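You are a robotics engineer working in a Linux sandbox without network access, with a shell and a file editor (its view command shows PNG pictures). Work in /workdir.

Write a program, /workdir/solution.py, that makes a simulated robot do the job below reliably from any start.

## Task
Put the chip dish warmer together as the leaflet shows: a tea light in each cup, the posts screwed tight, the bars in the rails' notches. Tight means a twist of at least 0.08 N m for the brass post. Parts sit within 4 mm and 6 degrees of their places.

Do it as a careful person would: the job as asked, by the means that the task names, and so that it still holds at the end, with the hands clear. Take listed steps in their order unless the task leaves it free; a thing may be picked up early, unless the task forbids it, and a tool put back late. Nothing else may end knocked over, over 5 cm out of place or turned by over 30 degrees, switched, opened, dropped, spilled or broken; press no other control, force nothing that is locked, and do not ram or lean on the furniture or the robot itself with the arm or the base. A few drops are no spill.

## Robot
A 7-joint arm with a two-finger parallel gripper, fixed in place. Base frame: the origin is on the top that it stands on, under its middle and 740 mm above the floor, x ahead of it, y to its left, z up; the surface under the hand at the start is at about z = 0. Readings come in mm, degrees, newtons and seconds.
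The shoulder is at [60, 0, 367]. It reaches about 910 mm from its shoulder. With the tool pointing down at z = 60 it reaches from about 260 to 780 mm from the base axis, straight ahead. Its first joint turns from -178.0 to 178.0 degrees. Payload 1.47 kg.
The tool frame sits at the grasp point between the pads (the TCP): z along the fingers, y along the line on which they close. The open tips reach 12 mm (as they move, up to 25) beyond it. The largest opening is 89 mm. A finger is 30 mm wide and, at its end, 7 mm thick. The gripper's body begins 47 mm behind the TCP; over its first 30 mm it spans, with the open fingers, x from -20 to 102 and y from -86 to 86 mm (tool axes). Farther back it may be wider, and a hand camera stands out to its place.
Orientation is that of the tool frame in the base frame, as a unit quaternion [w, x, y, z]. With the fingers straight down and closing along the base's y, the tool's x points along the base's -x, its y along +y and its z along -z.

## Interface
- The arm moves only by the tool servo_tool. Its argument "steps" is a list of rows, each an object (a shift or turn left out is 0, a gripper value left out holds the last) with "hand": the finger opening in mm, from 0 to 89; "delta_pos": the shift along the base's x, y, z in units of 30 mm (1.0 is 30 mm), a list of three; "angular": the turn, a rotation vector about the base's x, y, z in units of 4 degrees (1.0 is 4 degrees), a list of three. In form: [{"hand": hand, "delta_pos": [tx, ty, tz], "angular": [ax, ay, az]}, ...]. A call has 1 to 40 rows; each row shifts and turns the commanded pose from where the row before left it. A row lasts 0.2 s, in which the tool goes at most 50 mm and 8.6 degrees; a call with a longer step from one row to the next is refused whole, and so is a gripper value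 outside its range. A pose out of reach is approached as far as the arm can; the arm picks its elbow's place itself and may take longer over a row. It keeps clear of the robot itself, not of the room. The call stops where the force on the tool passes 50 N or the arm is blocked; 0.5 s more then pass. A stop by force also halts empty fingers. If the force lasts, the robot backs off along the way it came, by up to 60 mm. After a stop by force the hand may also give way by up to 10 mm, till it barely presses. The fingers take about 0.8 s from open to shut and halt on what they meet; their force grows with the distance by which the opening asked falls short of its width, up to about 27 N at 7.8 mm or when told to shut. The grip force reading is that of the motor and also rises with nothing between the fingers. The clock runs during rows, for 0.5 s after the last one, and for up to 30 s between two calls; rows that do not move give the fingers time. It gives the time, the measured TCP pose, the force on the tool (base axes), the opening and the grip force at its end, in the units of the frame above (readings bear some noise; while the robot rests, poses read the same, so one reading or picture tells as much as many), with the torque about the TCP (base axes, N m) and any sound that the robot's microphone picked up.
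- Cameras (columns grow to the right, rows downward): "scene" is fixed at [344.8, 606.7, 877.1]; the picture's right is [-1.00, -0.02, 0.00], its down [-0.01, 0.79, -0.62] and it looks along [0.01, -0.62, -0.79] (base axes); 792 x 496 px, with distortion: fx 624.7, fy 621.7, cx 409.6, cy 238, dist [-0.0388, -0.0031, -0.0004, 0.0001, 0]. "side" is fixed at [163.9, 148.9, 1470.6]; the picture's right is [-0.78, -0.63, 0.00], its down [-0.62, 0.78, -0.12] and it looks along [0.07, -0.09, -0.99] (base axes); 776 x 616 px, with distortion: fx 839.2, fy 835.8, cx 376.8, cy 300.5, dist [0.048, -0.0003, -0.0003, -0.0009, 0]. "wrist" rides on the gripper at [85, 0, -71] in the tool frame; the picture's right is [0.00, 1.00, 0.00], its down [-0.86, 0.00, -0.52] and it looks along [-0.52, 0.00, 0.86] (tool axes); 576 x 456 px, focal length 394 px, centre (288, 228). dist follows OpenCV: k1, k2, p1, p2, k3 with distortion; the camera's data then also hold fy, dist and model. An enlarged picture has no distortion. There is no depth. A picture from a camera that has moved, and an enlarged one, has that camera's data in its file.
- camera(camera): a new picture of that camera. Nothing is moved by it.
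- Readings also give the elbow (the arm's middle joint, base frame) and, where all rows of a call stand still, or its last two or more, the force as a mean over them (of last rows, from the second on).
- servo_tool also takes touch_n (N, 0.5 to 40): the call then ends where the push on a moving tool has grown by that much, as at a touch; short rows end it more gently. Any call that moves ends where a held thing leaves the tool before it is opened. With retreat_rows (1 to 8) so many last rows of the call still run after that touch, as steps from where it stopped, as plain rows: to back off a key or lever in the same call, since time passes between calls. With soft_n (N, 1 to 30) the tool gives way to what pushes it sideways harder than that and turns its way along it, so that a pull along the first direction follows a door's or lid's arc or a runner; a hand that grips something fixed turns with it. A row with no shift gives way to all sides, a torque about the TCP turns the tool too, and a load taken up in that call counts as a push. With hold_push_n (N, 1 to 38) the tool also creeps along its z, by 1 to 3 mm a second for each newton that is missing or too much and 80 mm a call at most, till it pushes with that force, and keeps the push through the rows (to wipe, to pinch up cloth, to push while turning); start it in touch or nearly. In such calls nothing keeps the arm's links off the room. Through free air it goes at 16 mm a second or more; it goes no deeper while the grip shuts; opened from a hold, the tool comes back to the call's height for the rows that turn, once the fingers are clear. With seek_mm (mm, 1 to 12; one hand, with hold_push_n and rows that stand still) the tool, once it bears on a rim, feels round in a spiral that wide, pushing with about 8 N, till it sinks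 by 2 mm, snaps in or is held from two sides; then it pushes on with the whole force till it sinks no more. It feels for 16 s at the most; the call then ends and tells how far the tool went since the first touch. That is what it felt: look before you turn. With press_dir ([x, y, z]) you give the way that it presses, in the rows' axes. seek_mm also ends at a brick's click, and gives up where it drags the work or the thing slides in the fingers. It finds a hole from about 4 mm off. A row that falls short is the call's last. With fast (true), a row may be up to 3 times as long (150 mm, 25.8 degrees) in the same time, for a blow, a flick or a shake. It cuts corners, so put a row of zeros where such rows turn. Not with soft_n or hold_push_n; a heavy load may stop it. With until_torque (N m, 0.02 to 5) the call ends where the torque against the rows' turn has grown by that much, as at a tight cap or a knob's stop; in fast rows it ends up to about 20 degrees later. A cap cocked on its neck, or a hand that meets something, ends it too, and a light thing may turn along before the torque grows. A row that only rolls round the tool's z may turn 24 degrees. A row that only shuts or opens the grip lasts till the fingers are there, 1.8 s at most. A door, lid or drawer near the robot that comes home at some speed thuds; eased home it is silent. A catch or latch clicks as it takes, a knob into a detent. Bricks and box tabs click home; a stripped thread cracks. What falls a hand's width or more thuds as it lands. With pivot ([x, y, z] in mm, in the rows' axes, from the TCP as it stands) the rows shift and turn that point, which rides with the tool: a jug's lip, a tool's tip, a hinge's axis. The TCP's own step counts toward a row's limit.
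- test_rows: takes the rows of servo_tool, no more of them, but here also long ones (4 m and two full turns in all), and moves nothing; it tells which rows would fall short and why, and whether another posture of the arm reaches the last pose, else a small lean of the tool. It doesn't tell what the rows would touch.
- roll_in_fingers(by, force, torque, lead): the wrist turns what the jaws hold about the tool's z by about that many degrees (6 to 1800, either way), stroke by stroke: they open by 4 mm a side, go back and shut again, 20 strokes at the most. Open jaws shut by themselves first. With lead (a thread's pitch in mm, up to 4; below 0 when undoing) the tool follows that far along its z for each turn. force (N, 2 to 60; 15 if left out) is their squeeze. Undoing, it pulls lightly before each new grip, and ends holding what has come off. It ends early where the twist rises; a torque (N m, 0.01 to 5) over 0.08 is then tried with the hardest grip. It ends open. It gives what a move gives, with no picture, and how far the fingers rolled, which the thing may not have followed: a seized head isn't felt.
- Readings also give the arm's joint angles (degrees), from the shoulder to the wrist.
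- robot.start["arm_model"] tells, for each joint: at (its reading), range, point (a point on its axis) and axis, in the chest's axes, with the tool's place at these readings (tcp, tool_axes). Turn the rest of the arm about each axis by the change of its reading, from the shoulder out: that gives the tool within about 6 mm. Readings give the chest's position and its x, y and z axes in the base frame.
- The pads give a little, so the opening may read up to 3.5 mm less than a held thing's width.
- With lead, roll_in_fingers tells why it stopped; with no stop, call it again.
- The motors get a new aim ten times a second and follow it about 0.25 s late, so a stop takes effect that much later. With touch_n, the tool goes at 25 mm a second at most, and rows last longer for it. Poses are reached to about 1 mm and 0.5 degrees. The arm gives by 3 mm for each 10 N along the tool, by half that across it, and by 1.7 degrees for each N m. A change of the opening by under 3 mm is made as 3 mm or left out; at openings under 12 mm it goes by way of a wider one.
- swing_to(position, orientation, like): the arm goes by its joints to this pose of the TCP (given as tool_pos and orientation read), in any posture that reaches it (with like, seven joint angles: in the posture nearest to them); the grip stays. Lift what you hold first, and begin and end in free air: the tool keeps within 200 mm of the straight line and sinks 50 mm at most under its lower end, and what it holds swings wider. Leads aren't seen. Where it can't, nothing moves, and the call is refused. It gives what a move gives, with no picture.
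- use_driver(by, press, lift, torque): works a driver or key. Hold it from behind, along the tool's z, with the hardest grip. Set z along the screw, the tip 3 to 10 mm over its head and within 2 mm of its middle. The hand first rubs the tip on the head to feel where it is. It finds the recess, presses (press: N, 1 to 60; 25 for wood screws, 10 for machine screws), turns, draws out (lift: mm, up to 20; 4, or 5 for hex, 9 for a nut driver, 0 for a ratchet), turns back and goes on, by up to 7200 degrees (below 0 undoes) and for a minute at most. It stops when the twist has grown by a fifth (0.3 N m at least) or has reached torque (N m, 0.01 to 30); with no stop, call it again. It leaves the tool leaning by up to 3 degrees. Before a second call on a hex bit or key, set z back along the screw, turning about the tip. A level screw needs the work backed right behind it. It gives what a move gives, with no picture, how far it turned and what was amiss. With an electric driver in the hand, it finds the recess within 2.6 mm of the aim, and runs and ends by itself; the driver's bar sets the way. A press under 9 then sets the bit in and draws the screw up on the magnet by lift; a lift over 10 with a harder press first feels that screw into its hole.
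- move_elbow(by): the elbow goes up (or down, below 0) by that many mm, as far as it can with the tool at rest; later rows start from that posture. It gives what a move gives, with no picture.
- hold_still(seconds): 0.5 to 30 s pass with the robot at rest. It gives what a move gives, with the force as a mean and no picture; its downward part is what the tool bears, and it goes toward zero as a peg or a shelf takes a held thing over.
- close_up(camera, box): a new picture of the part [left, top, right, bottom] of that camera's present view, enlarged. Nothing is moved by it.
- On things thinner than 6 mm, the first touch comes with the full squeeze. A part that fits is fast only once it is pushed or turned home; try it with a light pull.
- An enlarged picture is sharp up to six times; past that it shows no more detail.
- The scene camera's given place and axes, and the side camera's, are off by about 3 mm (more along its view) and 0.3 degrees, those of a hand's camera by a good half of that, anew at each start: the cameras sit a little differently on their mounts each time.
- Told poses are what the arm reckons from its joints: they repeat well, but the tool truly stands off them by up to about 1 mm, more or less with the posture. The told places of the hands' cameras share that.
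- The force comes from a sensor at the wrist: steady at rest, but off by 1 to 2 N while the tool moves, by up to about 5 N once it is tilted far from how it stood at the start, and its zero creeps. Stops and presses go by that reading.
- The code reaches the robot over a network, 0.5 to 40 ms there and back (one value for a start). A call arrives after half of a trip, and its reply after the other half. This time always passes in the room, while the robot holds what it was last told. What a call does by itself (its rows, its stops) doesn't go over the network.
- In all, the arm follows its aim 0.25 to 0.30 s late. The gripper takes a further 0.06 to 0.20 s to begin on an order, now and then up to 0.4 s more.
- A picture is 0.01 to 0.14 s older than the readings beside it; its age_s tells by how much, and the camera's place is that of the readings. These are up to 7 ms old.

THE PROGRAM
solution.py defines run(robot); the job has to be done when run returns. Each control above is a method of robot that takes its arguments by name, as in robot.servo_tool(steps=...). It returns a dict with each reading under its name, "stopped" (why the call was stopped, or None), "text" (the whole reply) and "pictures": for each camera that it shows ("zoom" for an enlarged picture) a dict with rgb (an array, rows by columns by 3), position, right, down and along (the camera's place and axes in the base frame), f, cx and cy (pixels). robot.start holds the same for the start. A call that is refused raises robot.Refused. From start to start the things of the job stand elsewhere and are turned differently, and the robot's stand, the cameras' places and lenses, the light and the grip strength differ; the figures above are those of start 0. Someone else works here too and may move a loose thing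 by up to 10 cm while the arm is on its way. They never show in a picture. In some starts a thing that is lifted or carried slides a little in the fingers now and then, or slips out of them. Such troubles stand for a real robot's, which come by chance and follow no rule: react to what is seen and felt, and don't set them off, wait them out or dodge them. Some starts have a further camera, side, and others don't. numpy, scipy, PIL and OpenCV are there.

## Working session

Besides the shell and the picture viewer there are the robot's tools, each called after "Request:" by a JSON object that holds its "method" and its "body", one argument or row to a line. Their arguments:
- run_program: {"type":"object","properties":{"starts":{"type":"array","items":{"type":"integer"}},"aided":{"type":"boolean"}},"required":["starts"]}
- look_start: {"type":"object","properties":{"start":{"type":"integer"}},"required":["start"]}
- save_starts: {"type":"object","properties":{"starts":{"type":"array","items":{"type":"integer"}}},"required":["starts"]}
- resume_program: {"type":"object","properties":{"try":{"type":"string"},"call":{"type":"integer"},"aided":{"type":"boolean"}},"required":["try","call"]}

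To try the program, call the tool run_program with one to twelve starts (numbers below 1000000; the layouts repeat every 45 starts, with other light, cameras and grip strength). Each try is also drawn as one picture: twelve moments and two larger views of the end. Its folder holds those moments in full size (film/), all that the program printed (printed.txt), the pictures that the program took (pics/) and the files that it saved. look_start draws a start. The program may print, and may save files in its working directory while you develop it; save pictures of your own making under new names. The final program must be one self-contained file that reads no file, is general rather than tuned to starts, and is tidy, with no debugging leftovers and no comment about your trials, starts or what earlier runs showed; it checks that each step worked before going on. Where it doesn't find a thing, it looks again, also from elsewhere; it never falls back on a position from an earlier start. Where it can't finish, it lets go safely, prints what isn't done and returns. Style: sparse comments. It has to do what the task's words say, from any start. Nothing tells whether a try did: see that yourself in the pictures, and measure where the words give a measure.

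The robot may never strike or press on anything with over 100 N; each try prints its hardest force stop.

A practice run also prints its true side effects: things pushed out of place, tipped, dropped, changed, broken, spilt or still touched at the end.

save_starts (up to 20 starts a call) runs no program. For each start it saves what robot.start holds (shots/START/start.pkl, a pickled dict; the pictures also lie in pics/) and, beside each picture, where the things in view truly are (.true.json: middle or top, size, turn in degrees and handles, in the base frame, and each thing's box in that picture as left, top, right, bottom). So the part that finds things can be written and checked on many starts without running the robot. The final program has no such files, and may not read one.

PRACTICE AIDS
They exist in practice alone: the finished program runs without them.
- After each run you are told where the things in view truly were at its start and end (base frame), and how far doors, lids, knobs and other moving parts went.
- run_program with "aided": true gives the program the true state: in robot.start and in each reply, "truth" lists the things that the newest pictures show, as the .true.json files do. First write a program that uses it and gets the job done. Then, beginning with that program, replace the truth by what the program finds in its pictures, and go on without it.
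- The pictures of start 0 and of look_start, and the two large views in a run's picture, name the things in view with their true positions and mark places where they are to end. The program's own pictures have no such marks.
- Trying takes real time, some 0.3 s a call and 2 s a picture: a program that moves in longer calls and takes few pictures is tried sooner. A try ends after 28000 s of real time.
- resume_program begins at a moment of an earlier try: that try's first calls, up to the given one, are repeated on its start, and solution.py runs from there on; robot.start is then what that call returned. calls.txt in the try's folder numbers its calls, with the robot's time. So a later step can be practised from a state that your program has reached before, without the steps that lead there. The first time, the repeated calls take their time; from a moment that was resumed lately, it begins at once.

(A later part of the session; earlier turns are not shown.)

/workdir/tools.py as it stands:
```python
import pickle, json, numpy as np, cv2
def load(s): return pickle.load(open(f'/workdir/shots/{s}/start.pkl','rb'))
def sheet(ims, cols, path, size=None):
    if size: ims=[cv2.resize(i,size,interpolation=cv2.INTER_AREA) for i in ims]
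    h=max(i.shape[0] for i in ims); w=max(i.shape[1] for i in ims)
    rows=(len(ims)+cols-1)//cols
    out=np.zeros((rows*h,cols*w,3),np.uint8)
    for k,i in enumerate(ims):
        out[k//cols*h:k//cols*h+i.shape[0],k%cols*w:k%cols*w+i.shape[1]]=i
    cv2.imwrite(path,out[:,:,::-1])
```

View /workdir/v/a.png

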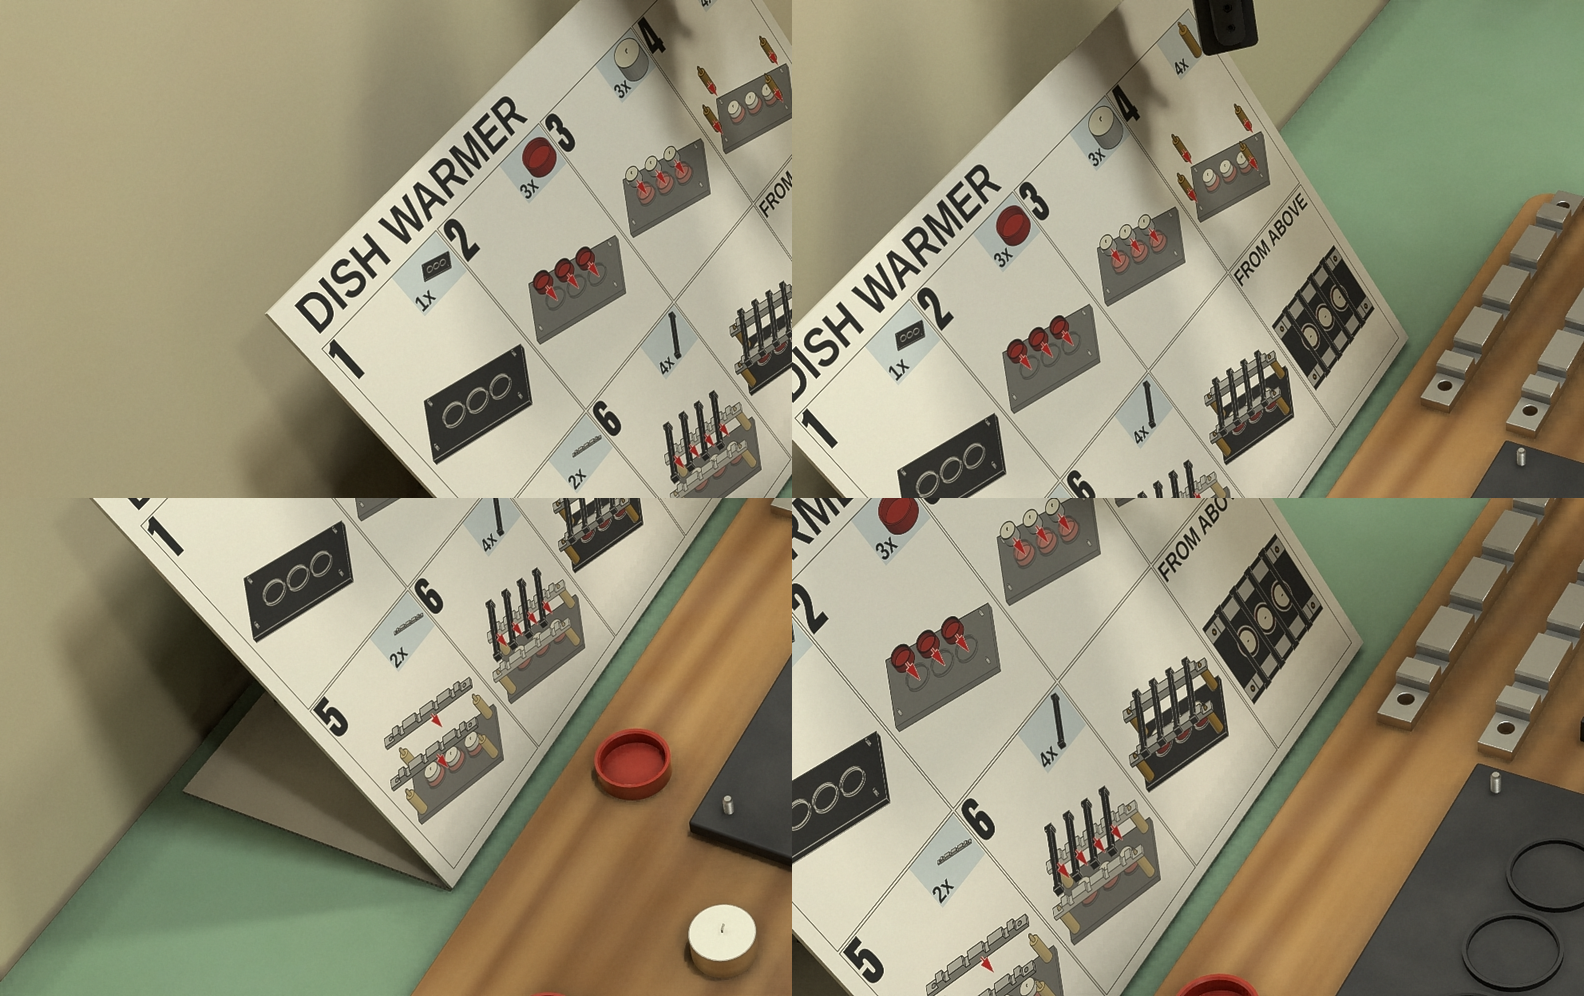

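```bash
cd /workdir; cat >> tools.py <<'E'
def truth(s):
    T={}
    for c in ('scene','side','wrist'):
        for t in json.load(open(f'/workdir/shots/{s}/pics/000_{c}.true.json'))['things']:
            T[(t['name'],tuple(t['centre']))]=t
    return list(T.values())
E
python3 -c "
from tools import *
for s in range(45):
    T=truth(s)
    o=''
    for n,a in (('candle cup','C'),('tea light','T'),('brass post','P')):
        o+=a+':'+' '.join('%d,%d,%d%s%s'%(*t['centre'],'/%d'%t['yaw'] if a=='P' else '','/t%d'%t['tilt'] if t['tilt']!=(90 if a=='P' else 0) else '') for t in T if t['name']==n)+' '
    print(s,o)
"
```

```text
0 C:620,124,15/t24 513,55,17 442,-94,17 T:545,203,16/t26 436,100,20 611,24,20 P:442,193,21/-131 308,181,11/149 350,230,11/156 346,114,21/80 
1 C:603,59,17 509,-37,17 414,-112,17 T:516,156,18/t34 554,-3,20 481,81,20 P:389,279,11/156 316,89,21/75 309,195,11/-23 271,154,11/-98 
2 C:603,66,17 562,5,17 402,-137,17 T:542,185,20 443,117,20 410,28,20 P:535,300,11/70 361,237,11/175 353,170,21/85/t91 265,159,11/-149 
3 C:606,79,17 551,-5,17 474,-85,17 T:549,197,17/t29 497,98,20 420,86,20 P:389,258,11/133 304,83,21/-51 444,154,21/-177 364,192,21/-84 
4 C:629,49,17 508,39,17 496,-64,17 T:566,-18,20 554,175,20 549,90,20 P:365,251,11/14 385,164,21/-152 296,178,11/56 341,200,11/148 
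5 C:614,24,17 502,40,17 489,-47,17 T:564,112,20 517,210,20 403,40,20 P:457,173,21/172 334,180,18/95/t75 287,159,11/-94 339,85,43/-135/t0 
6 C:532,118,17 527,25,17 437,-103,17 T:636,53,20 449,98,20 410,28,20 P:497,232,21/-49 297,157,15/6/t105 377,209,21/-95 359,114,21/-35 
7 C:465,142,17 564,-23,17 462,-71,17 T:534,176,20 623,21,17/t32 373,54,20 P:521,263,11/88 407,119,21/-140 343,203,12/-136/t86 293,162,11/139 
8 C:367,587,17 388,490,17 395,408,17 T:207,470,20 270,490,20 231,391,20 P:38,550,11/-157 78,441,11/126 100,479,15/-141/t104 141,434,21/125 
9 C:491,49,17 394,11,17 396,-150,17 T:583,-20,17/t31 469,115,20 501,203,20 P:447,239,21/-131 365,88,21/-176 378,200,21/134 330,144,21/-67 
10 C:411,36,17 554,152,17 414,-139,17 T:630,39,20 441,114,20 583,-4,20 P:466,175,21/-96 281,152,11/90 361,221,11/135 343,250,11/132 
11 C:621,59,17 510,193,17 456,-70,17 T:553,123,20 444,112,20 386,20,20 P:397,306,11/-46 318,176,13/-149/t86 327,132,21/-134 372,195,21/-94/t91 
12 C:593,128,17 494,162,17 453,-27,17 T:648,44,17/t29 499,43,20 550,-4,20 P:358,247,11/-22 384,130,21/-154 338,210,11/-151 285,159,11/146 
13 C:602,115,17 520,47,17 419,-116,17 T:539,188,20 465,133,20 410,28,20 P:492,287,11/23 344,87,21/-172 356,144,21/-60 409,117,21/-169 
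14 C:625,93,17 551,1,17 405,-146,17 T:557,187,18/t34 453,117,20 410,28,20 P:432,243,21/-32 307,111,21/-137 339,51,21/-110 364,177,21/-69 
15 C:564,107,17 527,25,17 380,-139,17 T:515,170,20 594,-9,17/t30 669,79,16/t26 P:377,233,11/61 347,60,21/45 244,158,11/-21 299,177,11/161 
16 C:618,54,16/t25 467,28,17 398,-61,17 T:511,99,20 575,-26,18/t34 380,10,20 P:489,217,12/-18/t88 361,76,21/100 235,155,11/-18 304,50,43/-135/t0 
17 C:597,118,17 527,25,17 470,-8,17 T:587,-18,17/t27 486,171,20 465,91,20 P:448,243,21/151 427,139,21/-170 361,79,21/151 271,156,11/-98 
18 C:556,97,17 497,138,17 455,-54,17 T:538,205,18/t35 619,128,17/t27 365,59,20 P:514,267,11/-60 391,208,21/-152 395,106,21/-94 328,146,21/12/t89 
19 C:600,102,17 543,28,17 422,-93,17 T:489,151,20 467,85,20 409,45,20 P:382,262,11/80 345,215,11/1 364,140,21/162 326,179,17/64/t78 
20 C:415,570,17 355,490,17 380,241,17 T:282,567,20 235,472,20 270,410,20 P:175,643,12/18/t86 90,403,11/164 107,442,16/-141/t111 152,508,21/-175 
21 C:566,117,17 527,25,17 493,-40,17 T:540,213,15/t22 389,95,20 431,43,20 P:426,237,21/-171 424,170,43/-135/t0 368,212,17/168/t116 322,191,11/108/t91 
22 C:670,82,14/t19 552,-3,17 470,-81,17 T:565,90,20 457,122,20 428,47,20 P:505,271,11/26 344,205,12/83/t86 310,159,18/61/t77 368,160,21/115 
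23 C:311,500,17 369,398,17 279,290,17 T:236,525,18/t34 415,492,20 222,354,20 P:180,511,21/-104 146,365,21/68 127,405,21/-113 86,345,11/102 
24 C:592,-9,16/t25 527,25,17 463,2,17 T:559,163,20 468,103,20 391,16,20 P:413,233,21/167 424,170,43/-135/t0 368,271,11/-98 273,199,11/-49 
25 C:661,-383,17 499,-273,17 241,-386,17 T:678,-232,20 597,-240,20 673,-317,20 P:750,-135,14/-52/t102 485,-184,21/91 614,-91,11/51 509,-127,21/-144 
26 C:620,89,17 527,25,17 333,-209,17 T:530,166,20 489,89,20 403,65,20 P:471,328,11/-70 340,189,18/80/t76 283,152,14/91/t102 308,80,21/168 
27 C:609,134,16/t25 564,-8,17 347,-213,17 T:514,185,20 501,43,20 395,22,20 P:485,237,21/137 324,266,11/100 307,166,15/78/t105 355,99,21/-173 
28 C:606,118,17 650,59,17 598,-70,7 T:589,29,20 436,90,20 356,57,20 P:427,275,18/179/t76 402,187,21/-98 347,226,11/147 328,182,11/124 
29 C:644,42,15/t23 521,45,17 600,-67,7 T:523,142,20 449,101,20 359,61,20 P:408,201,21/-61 424,170,43/-135/t0 367,139,21/-91 339,208,14/80/t103 
30 C:562,113,17 527,25,17 436,-92,17 T:604,14,20 646,80,20 498,180,20 P:468,301,11/72 376,143,21/-99 385,192,21/-18 292,141,11/136 
31 C:591,117,17 527,25,17 333,-194,17 T:498,161,20 443,120,20 666,81,17/t28 P:399,279,11/50 351,213,12/69/t86 393,181,21/-69 382,95,21/-30 
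32 C:577,-24,16/t25 632,33,16/t27 408,-141,17 T:365,-10,20 383,62,20 518,21,20 P:398,269,11/58 270,83,21/-37 320,124,21/-64 293,23,21/-122 
33 C:643,43,16/t25 544,20,17 470,-32,17 T:544,127,20 407,39,20 489,186,20 P:428,251,21/174 347,225,11/174 370,151,21/157 306,174,11/-45 
34 C:594,153,14/t21 591,-10,16/t25 453,-102,17 T:536,194,20 400,71,20 559,50,20 P:387,297,11/-63 394,177,21/-119 312,174,11/76 331,111,21/161 
35 C:516,205,17 595,154,14/t20 432,-118,17 T:607,3,17/t29 448,141,20 477,67,20 P:426,224,21/-144 320,130,21/-107 302,187,11/21 379,113,21/-56 
36 C:578,149,17 564,-8,17 376,-167,17 T:666,84,16/t24 380,48,20 594,62,20 P:468,236,21/-17 423,138,21/-91 342,148,21/-47 392,212,21/1/t89 
37 C:578,4,17 478,3,17 393,-127,17 T:464,156,20 431,50,20 371,10,20 P:394,186,21/95 324,173,18/168/t76 290,19,21/-166 285,148,14/-141/t102 
38 C:552,64,17 555,-48,15/t23 305,-248,17 T:486,163,20 431,50,20 487,-3,20 P:372,189,21/9 344,137,21/-151 304,122,21/-103 281,168,11/-31 
39 C:657,86,16/t25 564,-18,17 485,-61,17 T:545,77,20 471,112,20 387,59,20 P:385,254,14/-155/t103 377,190,21/-148 307,89,21/-141 301,176,11/120 
40 C:554,-9,17 561,189,14/t19 418,-125,17 T:523,142,20 360,67,20 410,28,20 P:488,245,21/-33 401,185,21/-97 395,130,21/-143 281,144,12/33/t86 
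41 C:644,101,15/t23 478,79,17 465,-56,17 T:573,76,20 538,135,20 410,28,20 P:488,277,15/-12/t105 386,170,21/-93 365,227,11/26 346,53,21/-75 
42 C:647,48,16/t27 512,144,17 446,-13,17 T:601,112,20 456,114,20 382,84,20 P:467,315,11/8 277,141,12/-176/t86 363,232,11/108/t91 341,188,18/-174/t76 
43 C:636,114,14/t20 462,105,17 469,-86,17 T:556,-1,20 569,183,15/t22 379,51,20 P:409,288,11/92 316,135,21/145 330,185,17/-175/t77 275,155,11/-47 
44 C:608,82,17 543,199,16/t25 296,-253,17 T:590,4,20 525,120,20 476,162,20 P:393,268,11/-172 390,183,21/44 316,202,11/96 308,128,21/-32 
```

```bash
cd /workdir; cat >> tools.py <<'E'
def proj(p,P):
    d=np.asarray(P,float)-p['position']; z=d@p['along']; x=d@p['right']/z; y=d@p['down']/z
    if 'dist' in p:
        k1,k2,p1,p2,k3=p['dist']; r=x*x+y*y; g=1+r*(k1+r*(k2+r*k3))
        x,y=x*g+2*p1*x*y+p2*(r+2*x*x), y*g+p1*(r+2*y*y)+2*p2*x*y
    return np.stack([p['f']*x+p['cx'],p.get('fy',p['f'])*y+p['cy']],-1)
def ortho(p,x0,x1,y0,y1,z,res):
    X,Y=np.meshgrid(np.arange(x0,x1,res),np.arange(y1,y0,-res))
    uv=proj(p,np.stack([X,Y,X*0+z],-1)).astype(np.float32)
    return cv2.remap(p['rgb'],uv[...,0],uv[...,1],cv2.INTER_LINEAR)
def loadpic(f):
    p={k:(np.array(v) if isinstance(v,list) else v) for k,v in json.load(open(f[:-4]+'.json')).items()}
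    p['rgb']=cv2.imread(f)[:,:,::-1].copy(); return p
E
python3 -c "
from tools import *
ims=[]
for s,c in ((0,'side'),(32,'side'),(8,'side'),(20,'side'),(23,'side'),(25,'side')):
    d=load(s); im=ortho(d['pictures'][c],-400,900,-800,800,15,2.5)
    for x in range(-400,900,100): cv2.line(im,(int((x+400)/2.5),0),(int((x+400)/2.5),8 if x else 640),(255,255,0),1)
    for y in range(-800,800,100): cv2.line(im,(0,int((800-y)/2.5)),(8 if y else 520,int((800-y)/2.5)),(255,255,0),1)
    cv2.putText(im,str(s),(15,30),0,1,(255,255,0),2); ims.append(im)
sheet(ims,3,'v/a.png')"
cat > solution.py <<'E'
import numpy as np, time
from scipy.spatial.transform import Rotation as Rot
def rot(r):
    w,x,y,z=r['orientation']; return Rot.from_quat([x,y,z,w])
def run(robot):
    r=robot.start
    def go(p,R,hand=None):
        nonlocal r
        dp=np.array(p)-r['tool_pos']; dr=(R*rot(r).inv()).as_rotvec(degrees=True)
        n=int(max(np.linalg.norm(dp)/40,np.linalg.norm(dr)/8,1)+1)
        rows=[dict(delta_pos=list(dp/n/30),angular=list(dr/n/4)) for _ in range(n)]
        if hand is not None: rows[0]['hand']=hand
        t=robot.test_rows(steps=rows); print('TEST',t)
        t0=time.time()
        r=robot.servo_tool(steps=rows)
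        print(p,time.time()-t0,{k:v for k,v in r.items() if k not in('pictures','text')},list(r.get('pictures',{})))
    def down(yaw,tilt=0): return Rot.from_euler('z',yaw,degrees=True)*Rot.from_euler('y',180+tilt,degrees=True)
    go([330,-60,250],down(-45))
    print(r['text'])
    t0=time.time(); c=robot.camera(camera='wrist'); print(time.time()-t0,c.keys(),c['text'])
    go([300,-100,200],down(-45,20))
    robot.camera(camera='wrist')
    robot.camera(camera='scene')
    go([300,-100,130],down(-45),22)
    robot.camera(camera='wrist')
    c=robot.close_up(camera='wrist',box=[188,128,388,328]); print(c['pictures']['zoom']['rgb'].shape,c['text'])
    robot.close_up(camera='scene',box=[330,60,560,280])
    go([120,-250,150],down(-45))
    robot.camera(camera='wrist')
    go([99,-191,60],down(-135))
    robot.camera(camera='wrist')
    robot.camera(camera='scene')
E
```

```text
(no output)
```

View /workdir/v/a.png

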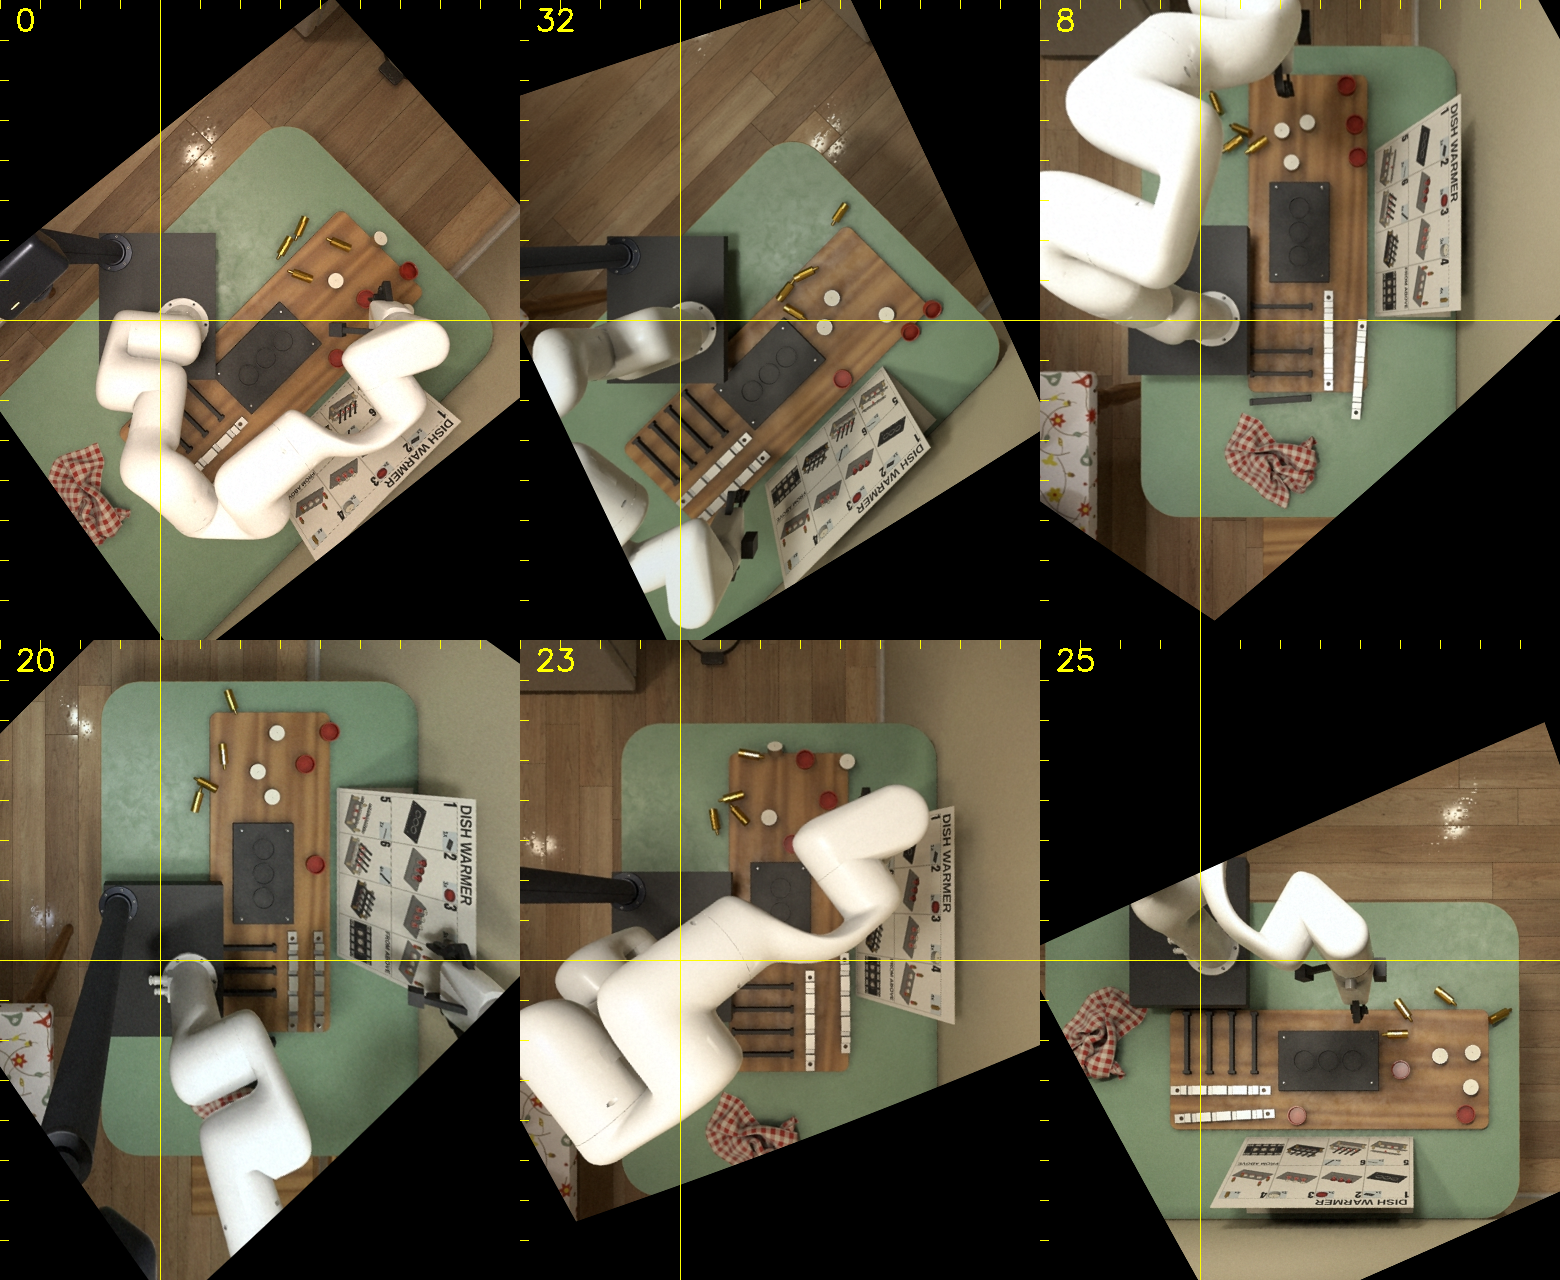

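Request:
{"method": "run_program", "body": {
  "starts": [0]
}}

```text
start 0: the program ran to its end; ended at 9 s after 19 calls; force stops 0; side effects: none; picture: runs/007_start0/film.png
truly, at the start (base frame, mm): candle cup middle [620.0, 124.0, 15.0], turned -32.0 degrees; tea light middle [545.0, 203.0, 16.0], turned 112.0 degrees; candle cup middle [513.0, 55.0, 17.0], turned -83.0 degrees; tea light middle [436.0, 100.0, 20.0], turned 110.0 degrees; candle cup middle [442.0, -94.0, 17.0], turned -171.0 degrees; tea light middle [611.0, 24.0, 20.0], turned -27.0 degrees; notched rail middle [168.0, -380.0, 18.0], turned -135.0 degrees; notched rail middle [122.0, -334.0, 18.0], turned -135.0 degrees; grid bar middle [99.0, -191.0, 18.0], turned -135.0 degrees; grid bar middle [59.0, -231.0, 18.0], turned -135.0 degrees; grid bar middle [20.0, -270.0, 18.0], turned -135.0 degrees; grid bar middle [-20.0, -310.0, 18.0], turned -135.0 degrees; brass post middle [442.0, 193.0, 21.0], turned -131.0 degrees; brass post middle [308.0, 181.0, 11.0], turned 149.0 degrees; brass post middle [350.0, 230.0, 11.0], turned 156.0 degrees; brass post middle [346.0, 114.0, 21.0], turned 80.0 degrees
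truly, at the end (base frame, mm): candle cup middle [620.0, 124.0, 15.0], turned -32.0 degrees; tea light middle [545.0, 203.0, 16.0], turned 112.0 degrees; candle cup middle [513.0, 55.0, 17.0], turned -83.0 degrees; tea light middle [436.0, 100.0, 20.0], turned 110.0 degrees; candle cup middle [442.0, -94.0, 17.0], turned -171.0 degrees; tea light middle [611.0, 24.0, 20.0], turned -27.0 degrees; notched rail middle [168.0, -380.0, 18.0], turned -135.0 degrees; notched rail middle [122.0, -334.0, 18.0], turned -135.0 degrees; grid bar middle [135.0, -179.0, 18.0], turned -139.0 degrees; grid bar middle [59.0, -231.0, 18.0], turned -135.0 degrees; grid bar middle [20.0, -270.0, 18.0], turned -135.0 degrees; grid bar middle [-20.0, -310.0, 18.0], turned -135.0 degrees; brass post middle [441.0, 190.0, 21.0], turned -113.0 degrees; brass post middle [308.0, 181.0, 11.0], turned 149.0 degrees; brass post middle [350.0, 230.0, 11.0], turned 156.0 degrees; brass post middle [347.0, 116.0, 21.0], turned 70.0 degrees
ach': '', 'pictures': {}}
[300, -100, 200] 1.102374792098999 {'stopped': None, 'time': 3.3, 'tool_pos': [300.1, -100.5, 200.4], 'orientation': [-0.163, 0.377, 0.909, 0.067], 'wrist_force': [-1.4, -0.8, -0.2], 'wrist_torque': [0.12, -0.19, -0.07], 'gripper_width': 88.8, 'grip_force': 0.1, 'joint angles': [50.9, -54.9, -76.8, 148.6, -41.6, 77.2, -123.4], 'elbow': [-47.0, -212.9, 545.1], "joints allow a turn about the tool's z of": [340.0, -70.0], 'chest position': [0.1, -0.0, 367.0], 'chest axes': [[1.0, 0.0, 0.0], [0.0, 1.0, 0.0], [0.0, 0.0, 1.0]]} []
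TEST {'stopped': None, 'text': 'every row is in reach', 'every row is in reach': '', 'pictures': {}}
[300, -100, 130] 1.076112985610962 {'stopped': None, 'time': 4.5, 'tool_pos': [300.1, -99.0, 129.3], 'orientation': [0.002, 0.383, 0.924, -0.002], 'wrist_force': [0.1, -0.1, 0.2], 'wrist_torque': [0.0, -0.01, 0.0], 'gripper_width': 21.6, 'grip_force': 0.1, 'joint angles': [43.9, -48.6, -82.4, 165.3, -70.8, 52.1, -109.5], 'elbow': [-58.9, -187.1, 566.0], "joints allow a turn about the tool's z of": [320.0, -70.0], 'chest position': [0.1, -0.0, 367.0], 'chest axes': [[1.0, 0.0, 0.0], [0.0, 1.0, 0.0], [0.0, 0.0, 1.0]]} []
(456, 576, 3) 2.28 times; it has an f, cx and cy of its own
TEST {'stopped': None, 'text': 'every row is in reach', 'every row is in reach': '', 'pictures': {}}
[120, -250, 150] 1.7313024997711182 {'stopped': None, 'time': 6.4, 'tool_pos': [120.0, -251.1, 150.2], 'orientation': [0.002, 0.382, 0.924, -0.001], 'wrist_force': [0.1, -0.1, 0.2], 'wrist_torque': [0.02, 0.02, 0.0], 'gripper_width': 21.6, 'grip_force': 0.1, 'joint angles': [-10.8, -65.2, -79.2, 164.7, -73.0, 68.8, -162.0], 'elbow': [-207.1, -1.0, 498.9], "joints allow a turn about the tool's z of": [360.0, -10.0], 'chest position': [0.1, -0.0, 367.0], 'chest axes': [[1.0, -0.0001, 0.0], [0.0001, 1.0, 0.0], [0.0, 0.0, 1.0]]} []
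TEST {'stopped': None, 'text': 'every row is in reach', 'every row is in reach': '', 'pictures': {}}
[99, -191, 60] 3.8080296516418457 {'stopped': None, 'time': 9.4, 'tool_pos': [98.6, -190.4, 59.8], 'orientation': [0.002, 0.925, 0.38, 0.003], 'wrist_force': [-0.1, 0.0, 0.1], 'wrist_torque': [0.0, -0.03, 0.0], 'gripper_width': 21.6, 'grip_force': 0.1, 'joint angles': [-13.2, -56.7, -106.3, 172.8, -101.5, 54.6, -66.4], 'elbow': [-197.9, 9.1, 516.1], "joints allow a turn about the tool's z of": [20.0, -110.0], 'chest position': [0.1, -0.0, 367.0], 'chest axes': [[1.0, 0.0, 0.0], [0.0, 1.0, 0.0], [0.0, 0.0, 1.0]]} []
```

```bash
cd /workdir; head -c 2500 runs/007_start0/printed.txt; ls runs/007_start0/pics runs/007_start0/film; python3 -c "
from tools import *
import glob
ims=[cv2.imread(f)[:,:,::-1] for f in sorted(glob.glob('runs/007_start0/pics/*.png'))[3:]]
sheet(ims,3,'v/a.png')"
```

```text
TEST {'stopped': None, 'text': 'every row is in reach', 'every row is in reach': '', 'pictures': {}}
[330, -60, 250] 1.654644250869751 {'stopped': None, 'time': 1.9, 'tool_pos': [329.5, -60.0, 249.8], 'orientation': [0.001, 0.383, 0.924, 0.0], 'wrist_force': [0.2, 0.1, -0.2], 'wrist_torque': [0.0, 0.02, 0.01], 'gripper_width': 88.8, 'grip_force': 0.1, 'joint angles': [45.4, -57.4, -54.4, 157.3, -46.2, 72.0, -108.8], 'elbow': [-71.1, -193.9, 551.0], "joints allow a turn about the tool's z of": [360.0, -80.0], 'chest position': [0.1, -0.0, 367.0], 'chest axes': [[1.0, 0.0, 0.0], [0.0, 1.0, 0.0], [0.0, 0.0, 1.0]]} []
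time: 1.9
tool_pos: [329.5, -60.0, 249.8]
orientation: [0.001, 0.383, 0.924, 0.0]
wrist_force: [0.2, 0.1, -0.2]
wrist_torque: [0.0, 0.02, 0.01]
gripper_width: 88.8
grip_force: 0.1
joint angles: [45.4, -57.4, -54.4, 157.3, -46.2, 72.0, -108.8]
elbow: [-71.1, -193.9, 551.0]
joints allow a turn about the tool's z of: [360.0, -80.0]
chest position: [0.1, -0.0, 367.0]
chest axes: [[1.0, 0.0, 0.0], [0.0, 1.0, 0.0], [0.0, 0.0, 1.0]]
0.8303079605102539 dict_keys(['stopped', 'text', 'taken', 'pictures']) taken
TEST {'stopped': None, 'text': 'every row is in reach', 'every row is in reach': '', 'pictures': {}}
[300, -100, 200] 1.102374792098999 {'stopped': None, 'time': 3.3, 'tool_pos': [300.1, -100.5, 200.4], 'orientation': [-0.163, 0.377, 0.909, 0.067], 'wrist_force': [-1.4, -0.8, -0.2], 'wrist_torque': [0.12, -0.19, -0.07], 'gripper_width': 88.8, 'grip_force': 0.1, 'joint angles': [50.9, -54.9, -76.8, 148.6, -41.6, 77.2, -123.4], 'elbow': [-47.0, -212.9, 545.1], "joints allow a turn about the tool's z of": [340.0, -70.0], 'chest position': [0.1, -0.0, 367.0], 'chest axes': [[1.0, 0.0, 0.0], [0.0, 1.0, 0.0], [0.0, 0.0, 1.0]]} []
TEST {'stopped': None, 'text': 'every row is in reach', 'every row is in reach': '', 'pictures': {}}
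[300, -100, 130] 1.076112985610962 {'stopped': None, 'time': 4.5, 'tool_pos': [300.1, -99.0, 129.3], 'orientation': [0.002, 0.383, 0.924, -0.002], 'wrist_force': [0.1, -0.1, 0.2], 'wrist_torque': [0.0, -0.01, 0.0], 'gripper_width': 21.6, 'grip_force': 0.1, 'joint angles': [43.9, -48.6, -82.4, 165.3, -70.8, 52.1, -109.5], 'elbow': [-58.9, -187.1, 566.0], "joints allow a turn about the tool's z of": [320.0, -70.0], 'chest position': [0.1, -0.0, 367.0], 'chest axes': [[1.0, 0.0, 0.0], [0.0, 1.0, 0.0], [0.0, 0.0, 1.0]]} []
(456, 576, 3) 2.28 times; it has an f, cx and cy of its own
TEST {'stopped': None, 'text': 'every row is in reachruns/007_start0/film:
00_0s.png
01_0s.png
02_3s.png
03_3s.png
04_3s.png
05_9s.png
06_9s.png
07_9s.png
08_9s.png
09_9s.png
10_9s.png
11_9s.png

runs/007_start0/pics:
000_scene.json
000_scene.png
000_side.json
000_side.png
000_wrist.json
000_wrist.png
003_wrist.json
003_wrist.png
006_wrist.json
006_wrist.png
007_scene.json
007_scene.png
010_wrist.json
010_wrist.png
011_zoom.json
011_zoom.png
012_zoom.json
012_zoom.png
015_wrist.json
015_wrist.png
019_wrist.json
019_wrist.png
020_scene.json
020_scene.png
```

View /workdir/v/a.png

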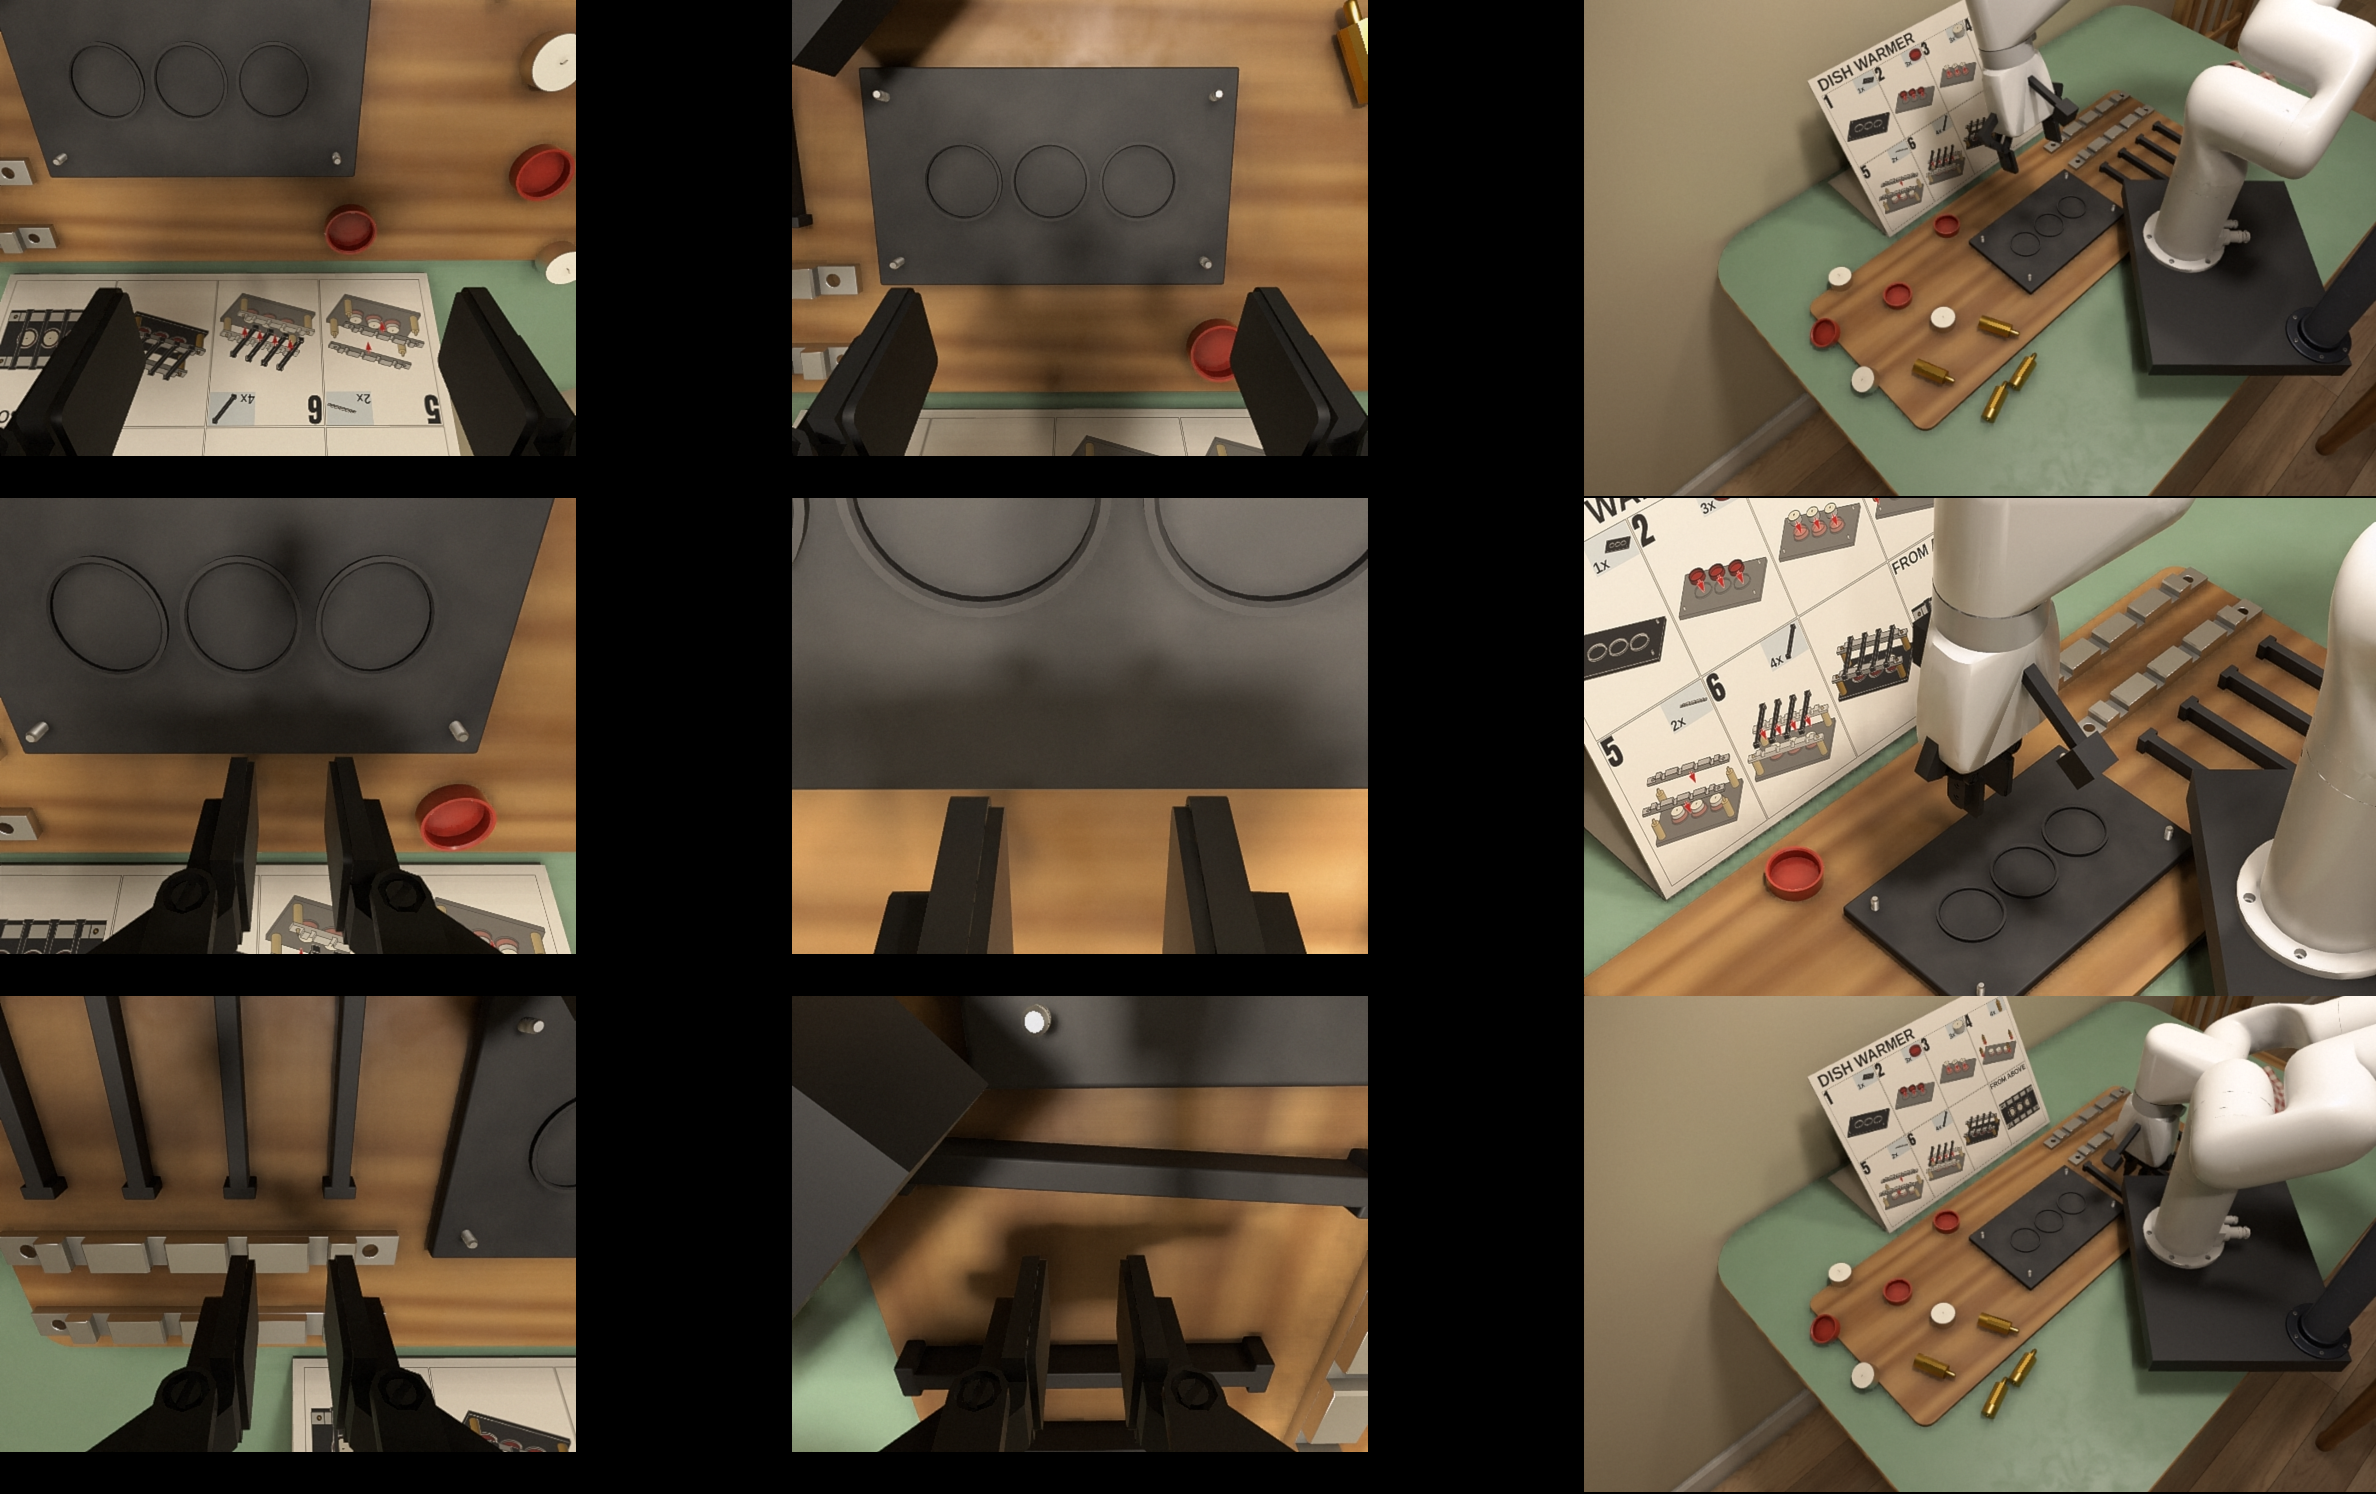

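```bash
cd /workdir; cat > base_exp.py <<'E'
import numpy as np, time
from scipy.spatial.transform import Rotation as Rot
def rot(r):
    w,x,y,z=r['orientation']; return Rot.from_quat([x,y,z,w])
def down(yaw,tilt=0): return Rot.from_euler('z',yaw,degrees=True)*Rot.from_euler('y',180+tilt,degrees=True)
class A:
    def __init__(s,robot): s.robot=robot; s.r=robot.start
    def go(s,p,R,hand=None,step=45,quiet=False,**kw):
        r=s.r
        dp=np.array(p,float)-r['tool_pos']; dr=(R*rot(r).inv()).as_rotvec(degrees=True)
        n=int(max(np.linalg.norm(dp)/step,np.linalg.norm(dr)/8.4)+1)
        rows=[dict(delta_pos=list(dp/n/30),angular=list(dr/n/4)) for _ in range(n)]
        if hand is not None: rows[0]['hand']=hand
        s.r=r=s.robot.servo_tool(steps=rows,**kw)
        if not quiet: s.show(np.round(p,1))
    def show(s,tag=''):
        r=s.r; print(tag,'t',r['time'],r['tool_pos'],'F',r['wrist_force'],'T',r['wrist_torque'],'w',r['gripper_width'],r['grip_force'],r['joint angles'],r['stopped'],[k+':'+str(v) for k,v in r.items() if k not in ('stopped','text','time','tool_pos','orientation','wrist_force','wrist_torque','gripper_width','grip_force','joint angles','elbow','chest position','chest axes','pictures','truth') and not k.startswith('joints allow')])
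    def grip(s,w):
        s.r=s.robot.servo_tool(steps=[dict(hand=w)]); s.show('grip')
    def look(s,P,yaw,tilt,d):
        R=down(yaw,tilt); s.go(np.array(P)-R.apply(np.array([85,0,-71])+d*np.array([-.518,0,.855])),R)
    def zoom(s,P,half,cam='wrist',pic=None):
        p=pic or s.robot.camera(camera=cam)['pictures'][cam]
        d=np.array(P)-p['position']; z=d@p['along']; u=p['f']*(d@p['right'])/z+p['cx']; v=p['f']*(d@p['down'])/z+p['cy']; h=half*p['f']/z
        H,W=p['rgb'].shape[:2]
        s.robot.close_up(camera=cam,box=[int(max(0,u-h)),int(max(0,v-h*H/W)),int(min(W,u+h)),int(min(H,v+h*H/W))]); return p
E
cat base_exp.py - > solution.py <<'E'
def run(robot):
    a=A(robot)
    c=np.array([265,-88,18])
    a.go([400,20,300],down(-45),89)
    for P,yaw,tilt,d in ((c,-45,31,260),(c,-45,0,260),(c,45,10,260),(c,-135,10,260)):
        a.look(P,yaw,tilt,d); robot.camera(camera='wrist')
    for P,yaw,tilt,d,h in (([346,114,21],10,31,200,50),([346,114,21],10,-10,200,50),([346,114,21],-80,-10,200,50),([513,55,17],0,31,200,40),([513,55,17],0,-10,200,40),([436,100,20],0,-10,200,40),([436,100,20],0,31,200,40),([380,-80,20],-45,-10,200,25),([265,-88,20],-45,-10,200,45),([185,-270,20],-45,31,200,70),([185,-270,20],-45,-5,200,70),([100,-275,20],-45,31,200,40),([100,-275,20],-135,0,200,40)):
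        a.look(P,yaw,tilt,d); a.zoom(P,h)
E
```

```text
(no output)
```

Request:
{"method": "run_program", "body": {
  "starts": [0]
}}

```text
start 0: the program ran to its end; ended at 39 s after 48 calls; force stops 0; side effects: none; picture: runs/008_start0/film.png
truly, at the start (base frame, mm): candle cup middle [620.0, 124.0, 15.0], turned -32.0 degrees; tea light middle [545.0, 203.0, 16.0], turned 112.0 degrees; candle cup middle [513.0, 55.0, 17.0], turned -83.0 degrees; tea light middle [436.0, 100.0, 20.0], turned 110.0 degrees; candle cup middle [442.0, -94.0, 17.0], turned -171.0 degrees; tea light middle [611.0, 24.0, 20.0], turned -27.0 degrees; notched rail middle [168.0, -380.0, 18.0], turned -135.0 degrees; notched rail middle [122.0, -334.0, 18.0], turned -135.0 degrees; grid bar middle [99.0, -191.0, 18.0], turned -135.0 degrees; grid bar middle [59.0, -231.0, 18.0], turned -135.0 degrees; grid bar middle [20.0, -270.0, 18.0], turned -135.0 degrees; grid bar middle [-20.0, -310.0, 18.0], turned -135.0 degrees; brass post middle [442.0, 193.0, 21.0], turned -131.0 degrees; brass post middle [308.0, 181.0, 11.0], turned 149.0 degrees; brass post middle [350.0, 230.0, 11.0], turned 156.0 degrees; brass post middle [346.0, 114.0, 21.0], turned 80.0 degrees
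truly, at the end (base frame, mm): candle cup middle [620.0, 124.0, 15.0], turned -32.0 degrees; tea light middle [545.0, 203.0, 16.0], turned 112.0 degrees; candle cup middle [513.0, 55.0, 17.0], turned -83.0 degrees; tea light middle [436.0, 100.0, 20.0], turned 110.0 degrees; candle cup middle [442.0, -94.0, 17.0], turned -171.0 degrees; tea light middle [611.0, 24.0, 20.0], turned -27.0 degrees; notched rail middle [168.0, -380.0, 18.0], turned -135.0 degrees; notched rail middle [122.0, -334.0, 18.0], turned -135.0 degrees; grid bar middle [99.0, -191.0, 18.0], turned -135.0 degrees; grid bar middle [59.0, -231.0, 18.0], turned -135.0 degrees; grid bar middle [20.0, -270.0, 18.0], turned -135.0 degrees; grid bar middle [-20.0, -310.0, 18.0], turned -135.0 degrees; brass post middle [442.0, 193.0, 21.0], turned -131.0 degrees; brass post middle [308.0, 181.0, 11.0], turned 149.0 degrees; brass post middle [350.0, 230.0, 11.0], turned 156.0 degrees; brass post middle [346.0, 114.0, 21.0], turned 80.0 degrees
far as the arm can:row 11 (row 11: joint 2, 7 at its end (1 is at the shoulder); short by 5.0 mm and 8.0 degrees)']
[281.  -72.  175.6] t 12.6 [282.1, -73.1, 176.1] F [-0.7, -0.1, -0.7] T [0.02, -0.12, 0.0] w 88.8 0.0 [32.2, -89.8, -77.2, 171.1, -73.7, 82.6, -21.3] None []
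[381.  120.2 116.3] t 16.7 [381.0, 120.3, 116.3] F [0.3, -1.0, 0.9] T [0.14, -0.04, -0.08] w 88.8 0.0 [125.9, -91.2, -92.3, 119.8, -65.8, 106.0, -121.2] None []
[310.9 107.8 116.3] t 18.3 [310.7, 107.0, 116.9] F [-0.4, 0.1, -0.4] T [-0.01, -0.06, -0.01] w 88.8 0.0 [88.4, -92.3, -94.1, 169.3, -103.7, 87.5, -112.4] None []
[339.8 149.1 116.3] t 21.1 [339.8, 149.7, 115.6] F [0.6, 0.1, 0.3] T [-0.01, 0.09, -0.01] w 88.8 0.2 [120.5, -96.4, -88.3, 149.8, -93.9, 106.1, -10.2] None []
[548.6  55.  112.3] t 23.9 [548.0, 55.3, 112.3] F [-0.4, -0.8, 0.6] T [0.1, -0.08, -0.05] w 88.8 0.0 [138.6, -95.0, -86.7, 80.6, -74.3, 115.8, -135.7] None []
[477.3  55.  112.3] t 25.5 [477.6, 54.3, 112.9] F [-0.2, 0.4, -0.2] T [-0.05, -0.04, -0.01] w 88.8 0.1 [101.3, -95.7, -91.6, 140.5, -103.9, 88.9, -118.5] None []
[400.3 100.  115.3] t 26.5 [400.5, 99.9, 115.0] F [0.0, 0.6, -0.7] T [-0.08, -0.02, -0.01] w 88.8 0.0 [99.9, -95.5, -92.3, 153.3, -104.3, 90.8, -107.0] None []
[471.6 100.  115.3] t 28.0 [472.1, 100.1, 115.2] F [-0.7, -1.2, 0.9] T [0.15, -0.14, -0.08] w 88.8 0.1 [131.2, -94.4, -89.5, 100.7, -68.3, 109.8, -123.5] None []
[354.8 -54.8 115.3] t 30.2 [353.9, -55.0, 114.9] F [0.5, 0.4, -0.2] T [-0.07, 0.09, -0.02] w 88.8 0.0 [66.4, -92.5, -92.1, 162.6, -102.6, 92.6, -86.5] None []
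[239.8 -62.8 115.3] t 31.4 [265.1, -61.5, 115.3] F [0.8, 0.3, 0.0] T [-0.04, 0.11, -0.02] w 88.8 0.1 [34.2, -89.6, -94.9, 180.7, -104.9, 87.8, -99.8] None ["out of reach, approached as far as the arm can:row 3 (row 3: the arm would meet the robot's body; short by 25.0 mm and 0.0 degrees)"]
[ 210.1 -295.1  115.3] t 33.2 [210.1, -294.5, 115.6] F [-1.8, -1.3, -0.1] T [0.17, -0.24, -0.16] w 88.8 0.1 [48.1, -85.2, -93.5, 123.2, -69.0, 109.0, -141.8] None []
[ 165.7 -250.7  118. ] t 34.8 [165.6, -250.2, 118.6] F [0.3, 0.2, 0.0] T [-0.03, 0.05, 0.0] w 88.8 0.0 [-0.2, -92.8, -92.4, 165.3, -95.9, 87.9, -150.1] None []
[ 125.1 -300.1  115.3] t 36.4 [124.8, -300.7, 114.6] F [-2.0, -1.5, -0.2] T [0.2, -0.24, -0.18] w 88.8 0.0 [33.5, -82.6, -93.8, 130.0, -71.8, 109.8, -150.2] None []
[ 113.2 -261.8  120. ] t 39.3 [113.2, -262.4, 120.6] F [0.0, 0.1, -0.2] T [-0.02, 0.01, 0.0] w 88.8 0.1 [-6.4, -84.8, -89.7, 162.3, -88.3, 85.0, -69.1] None []
```

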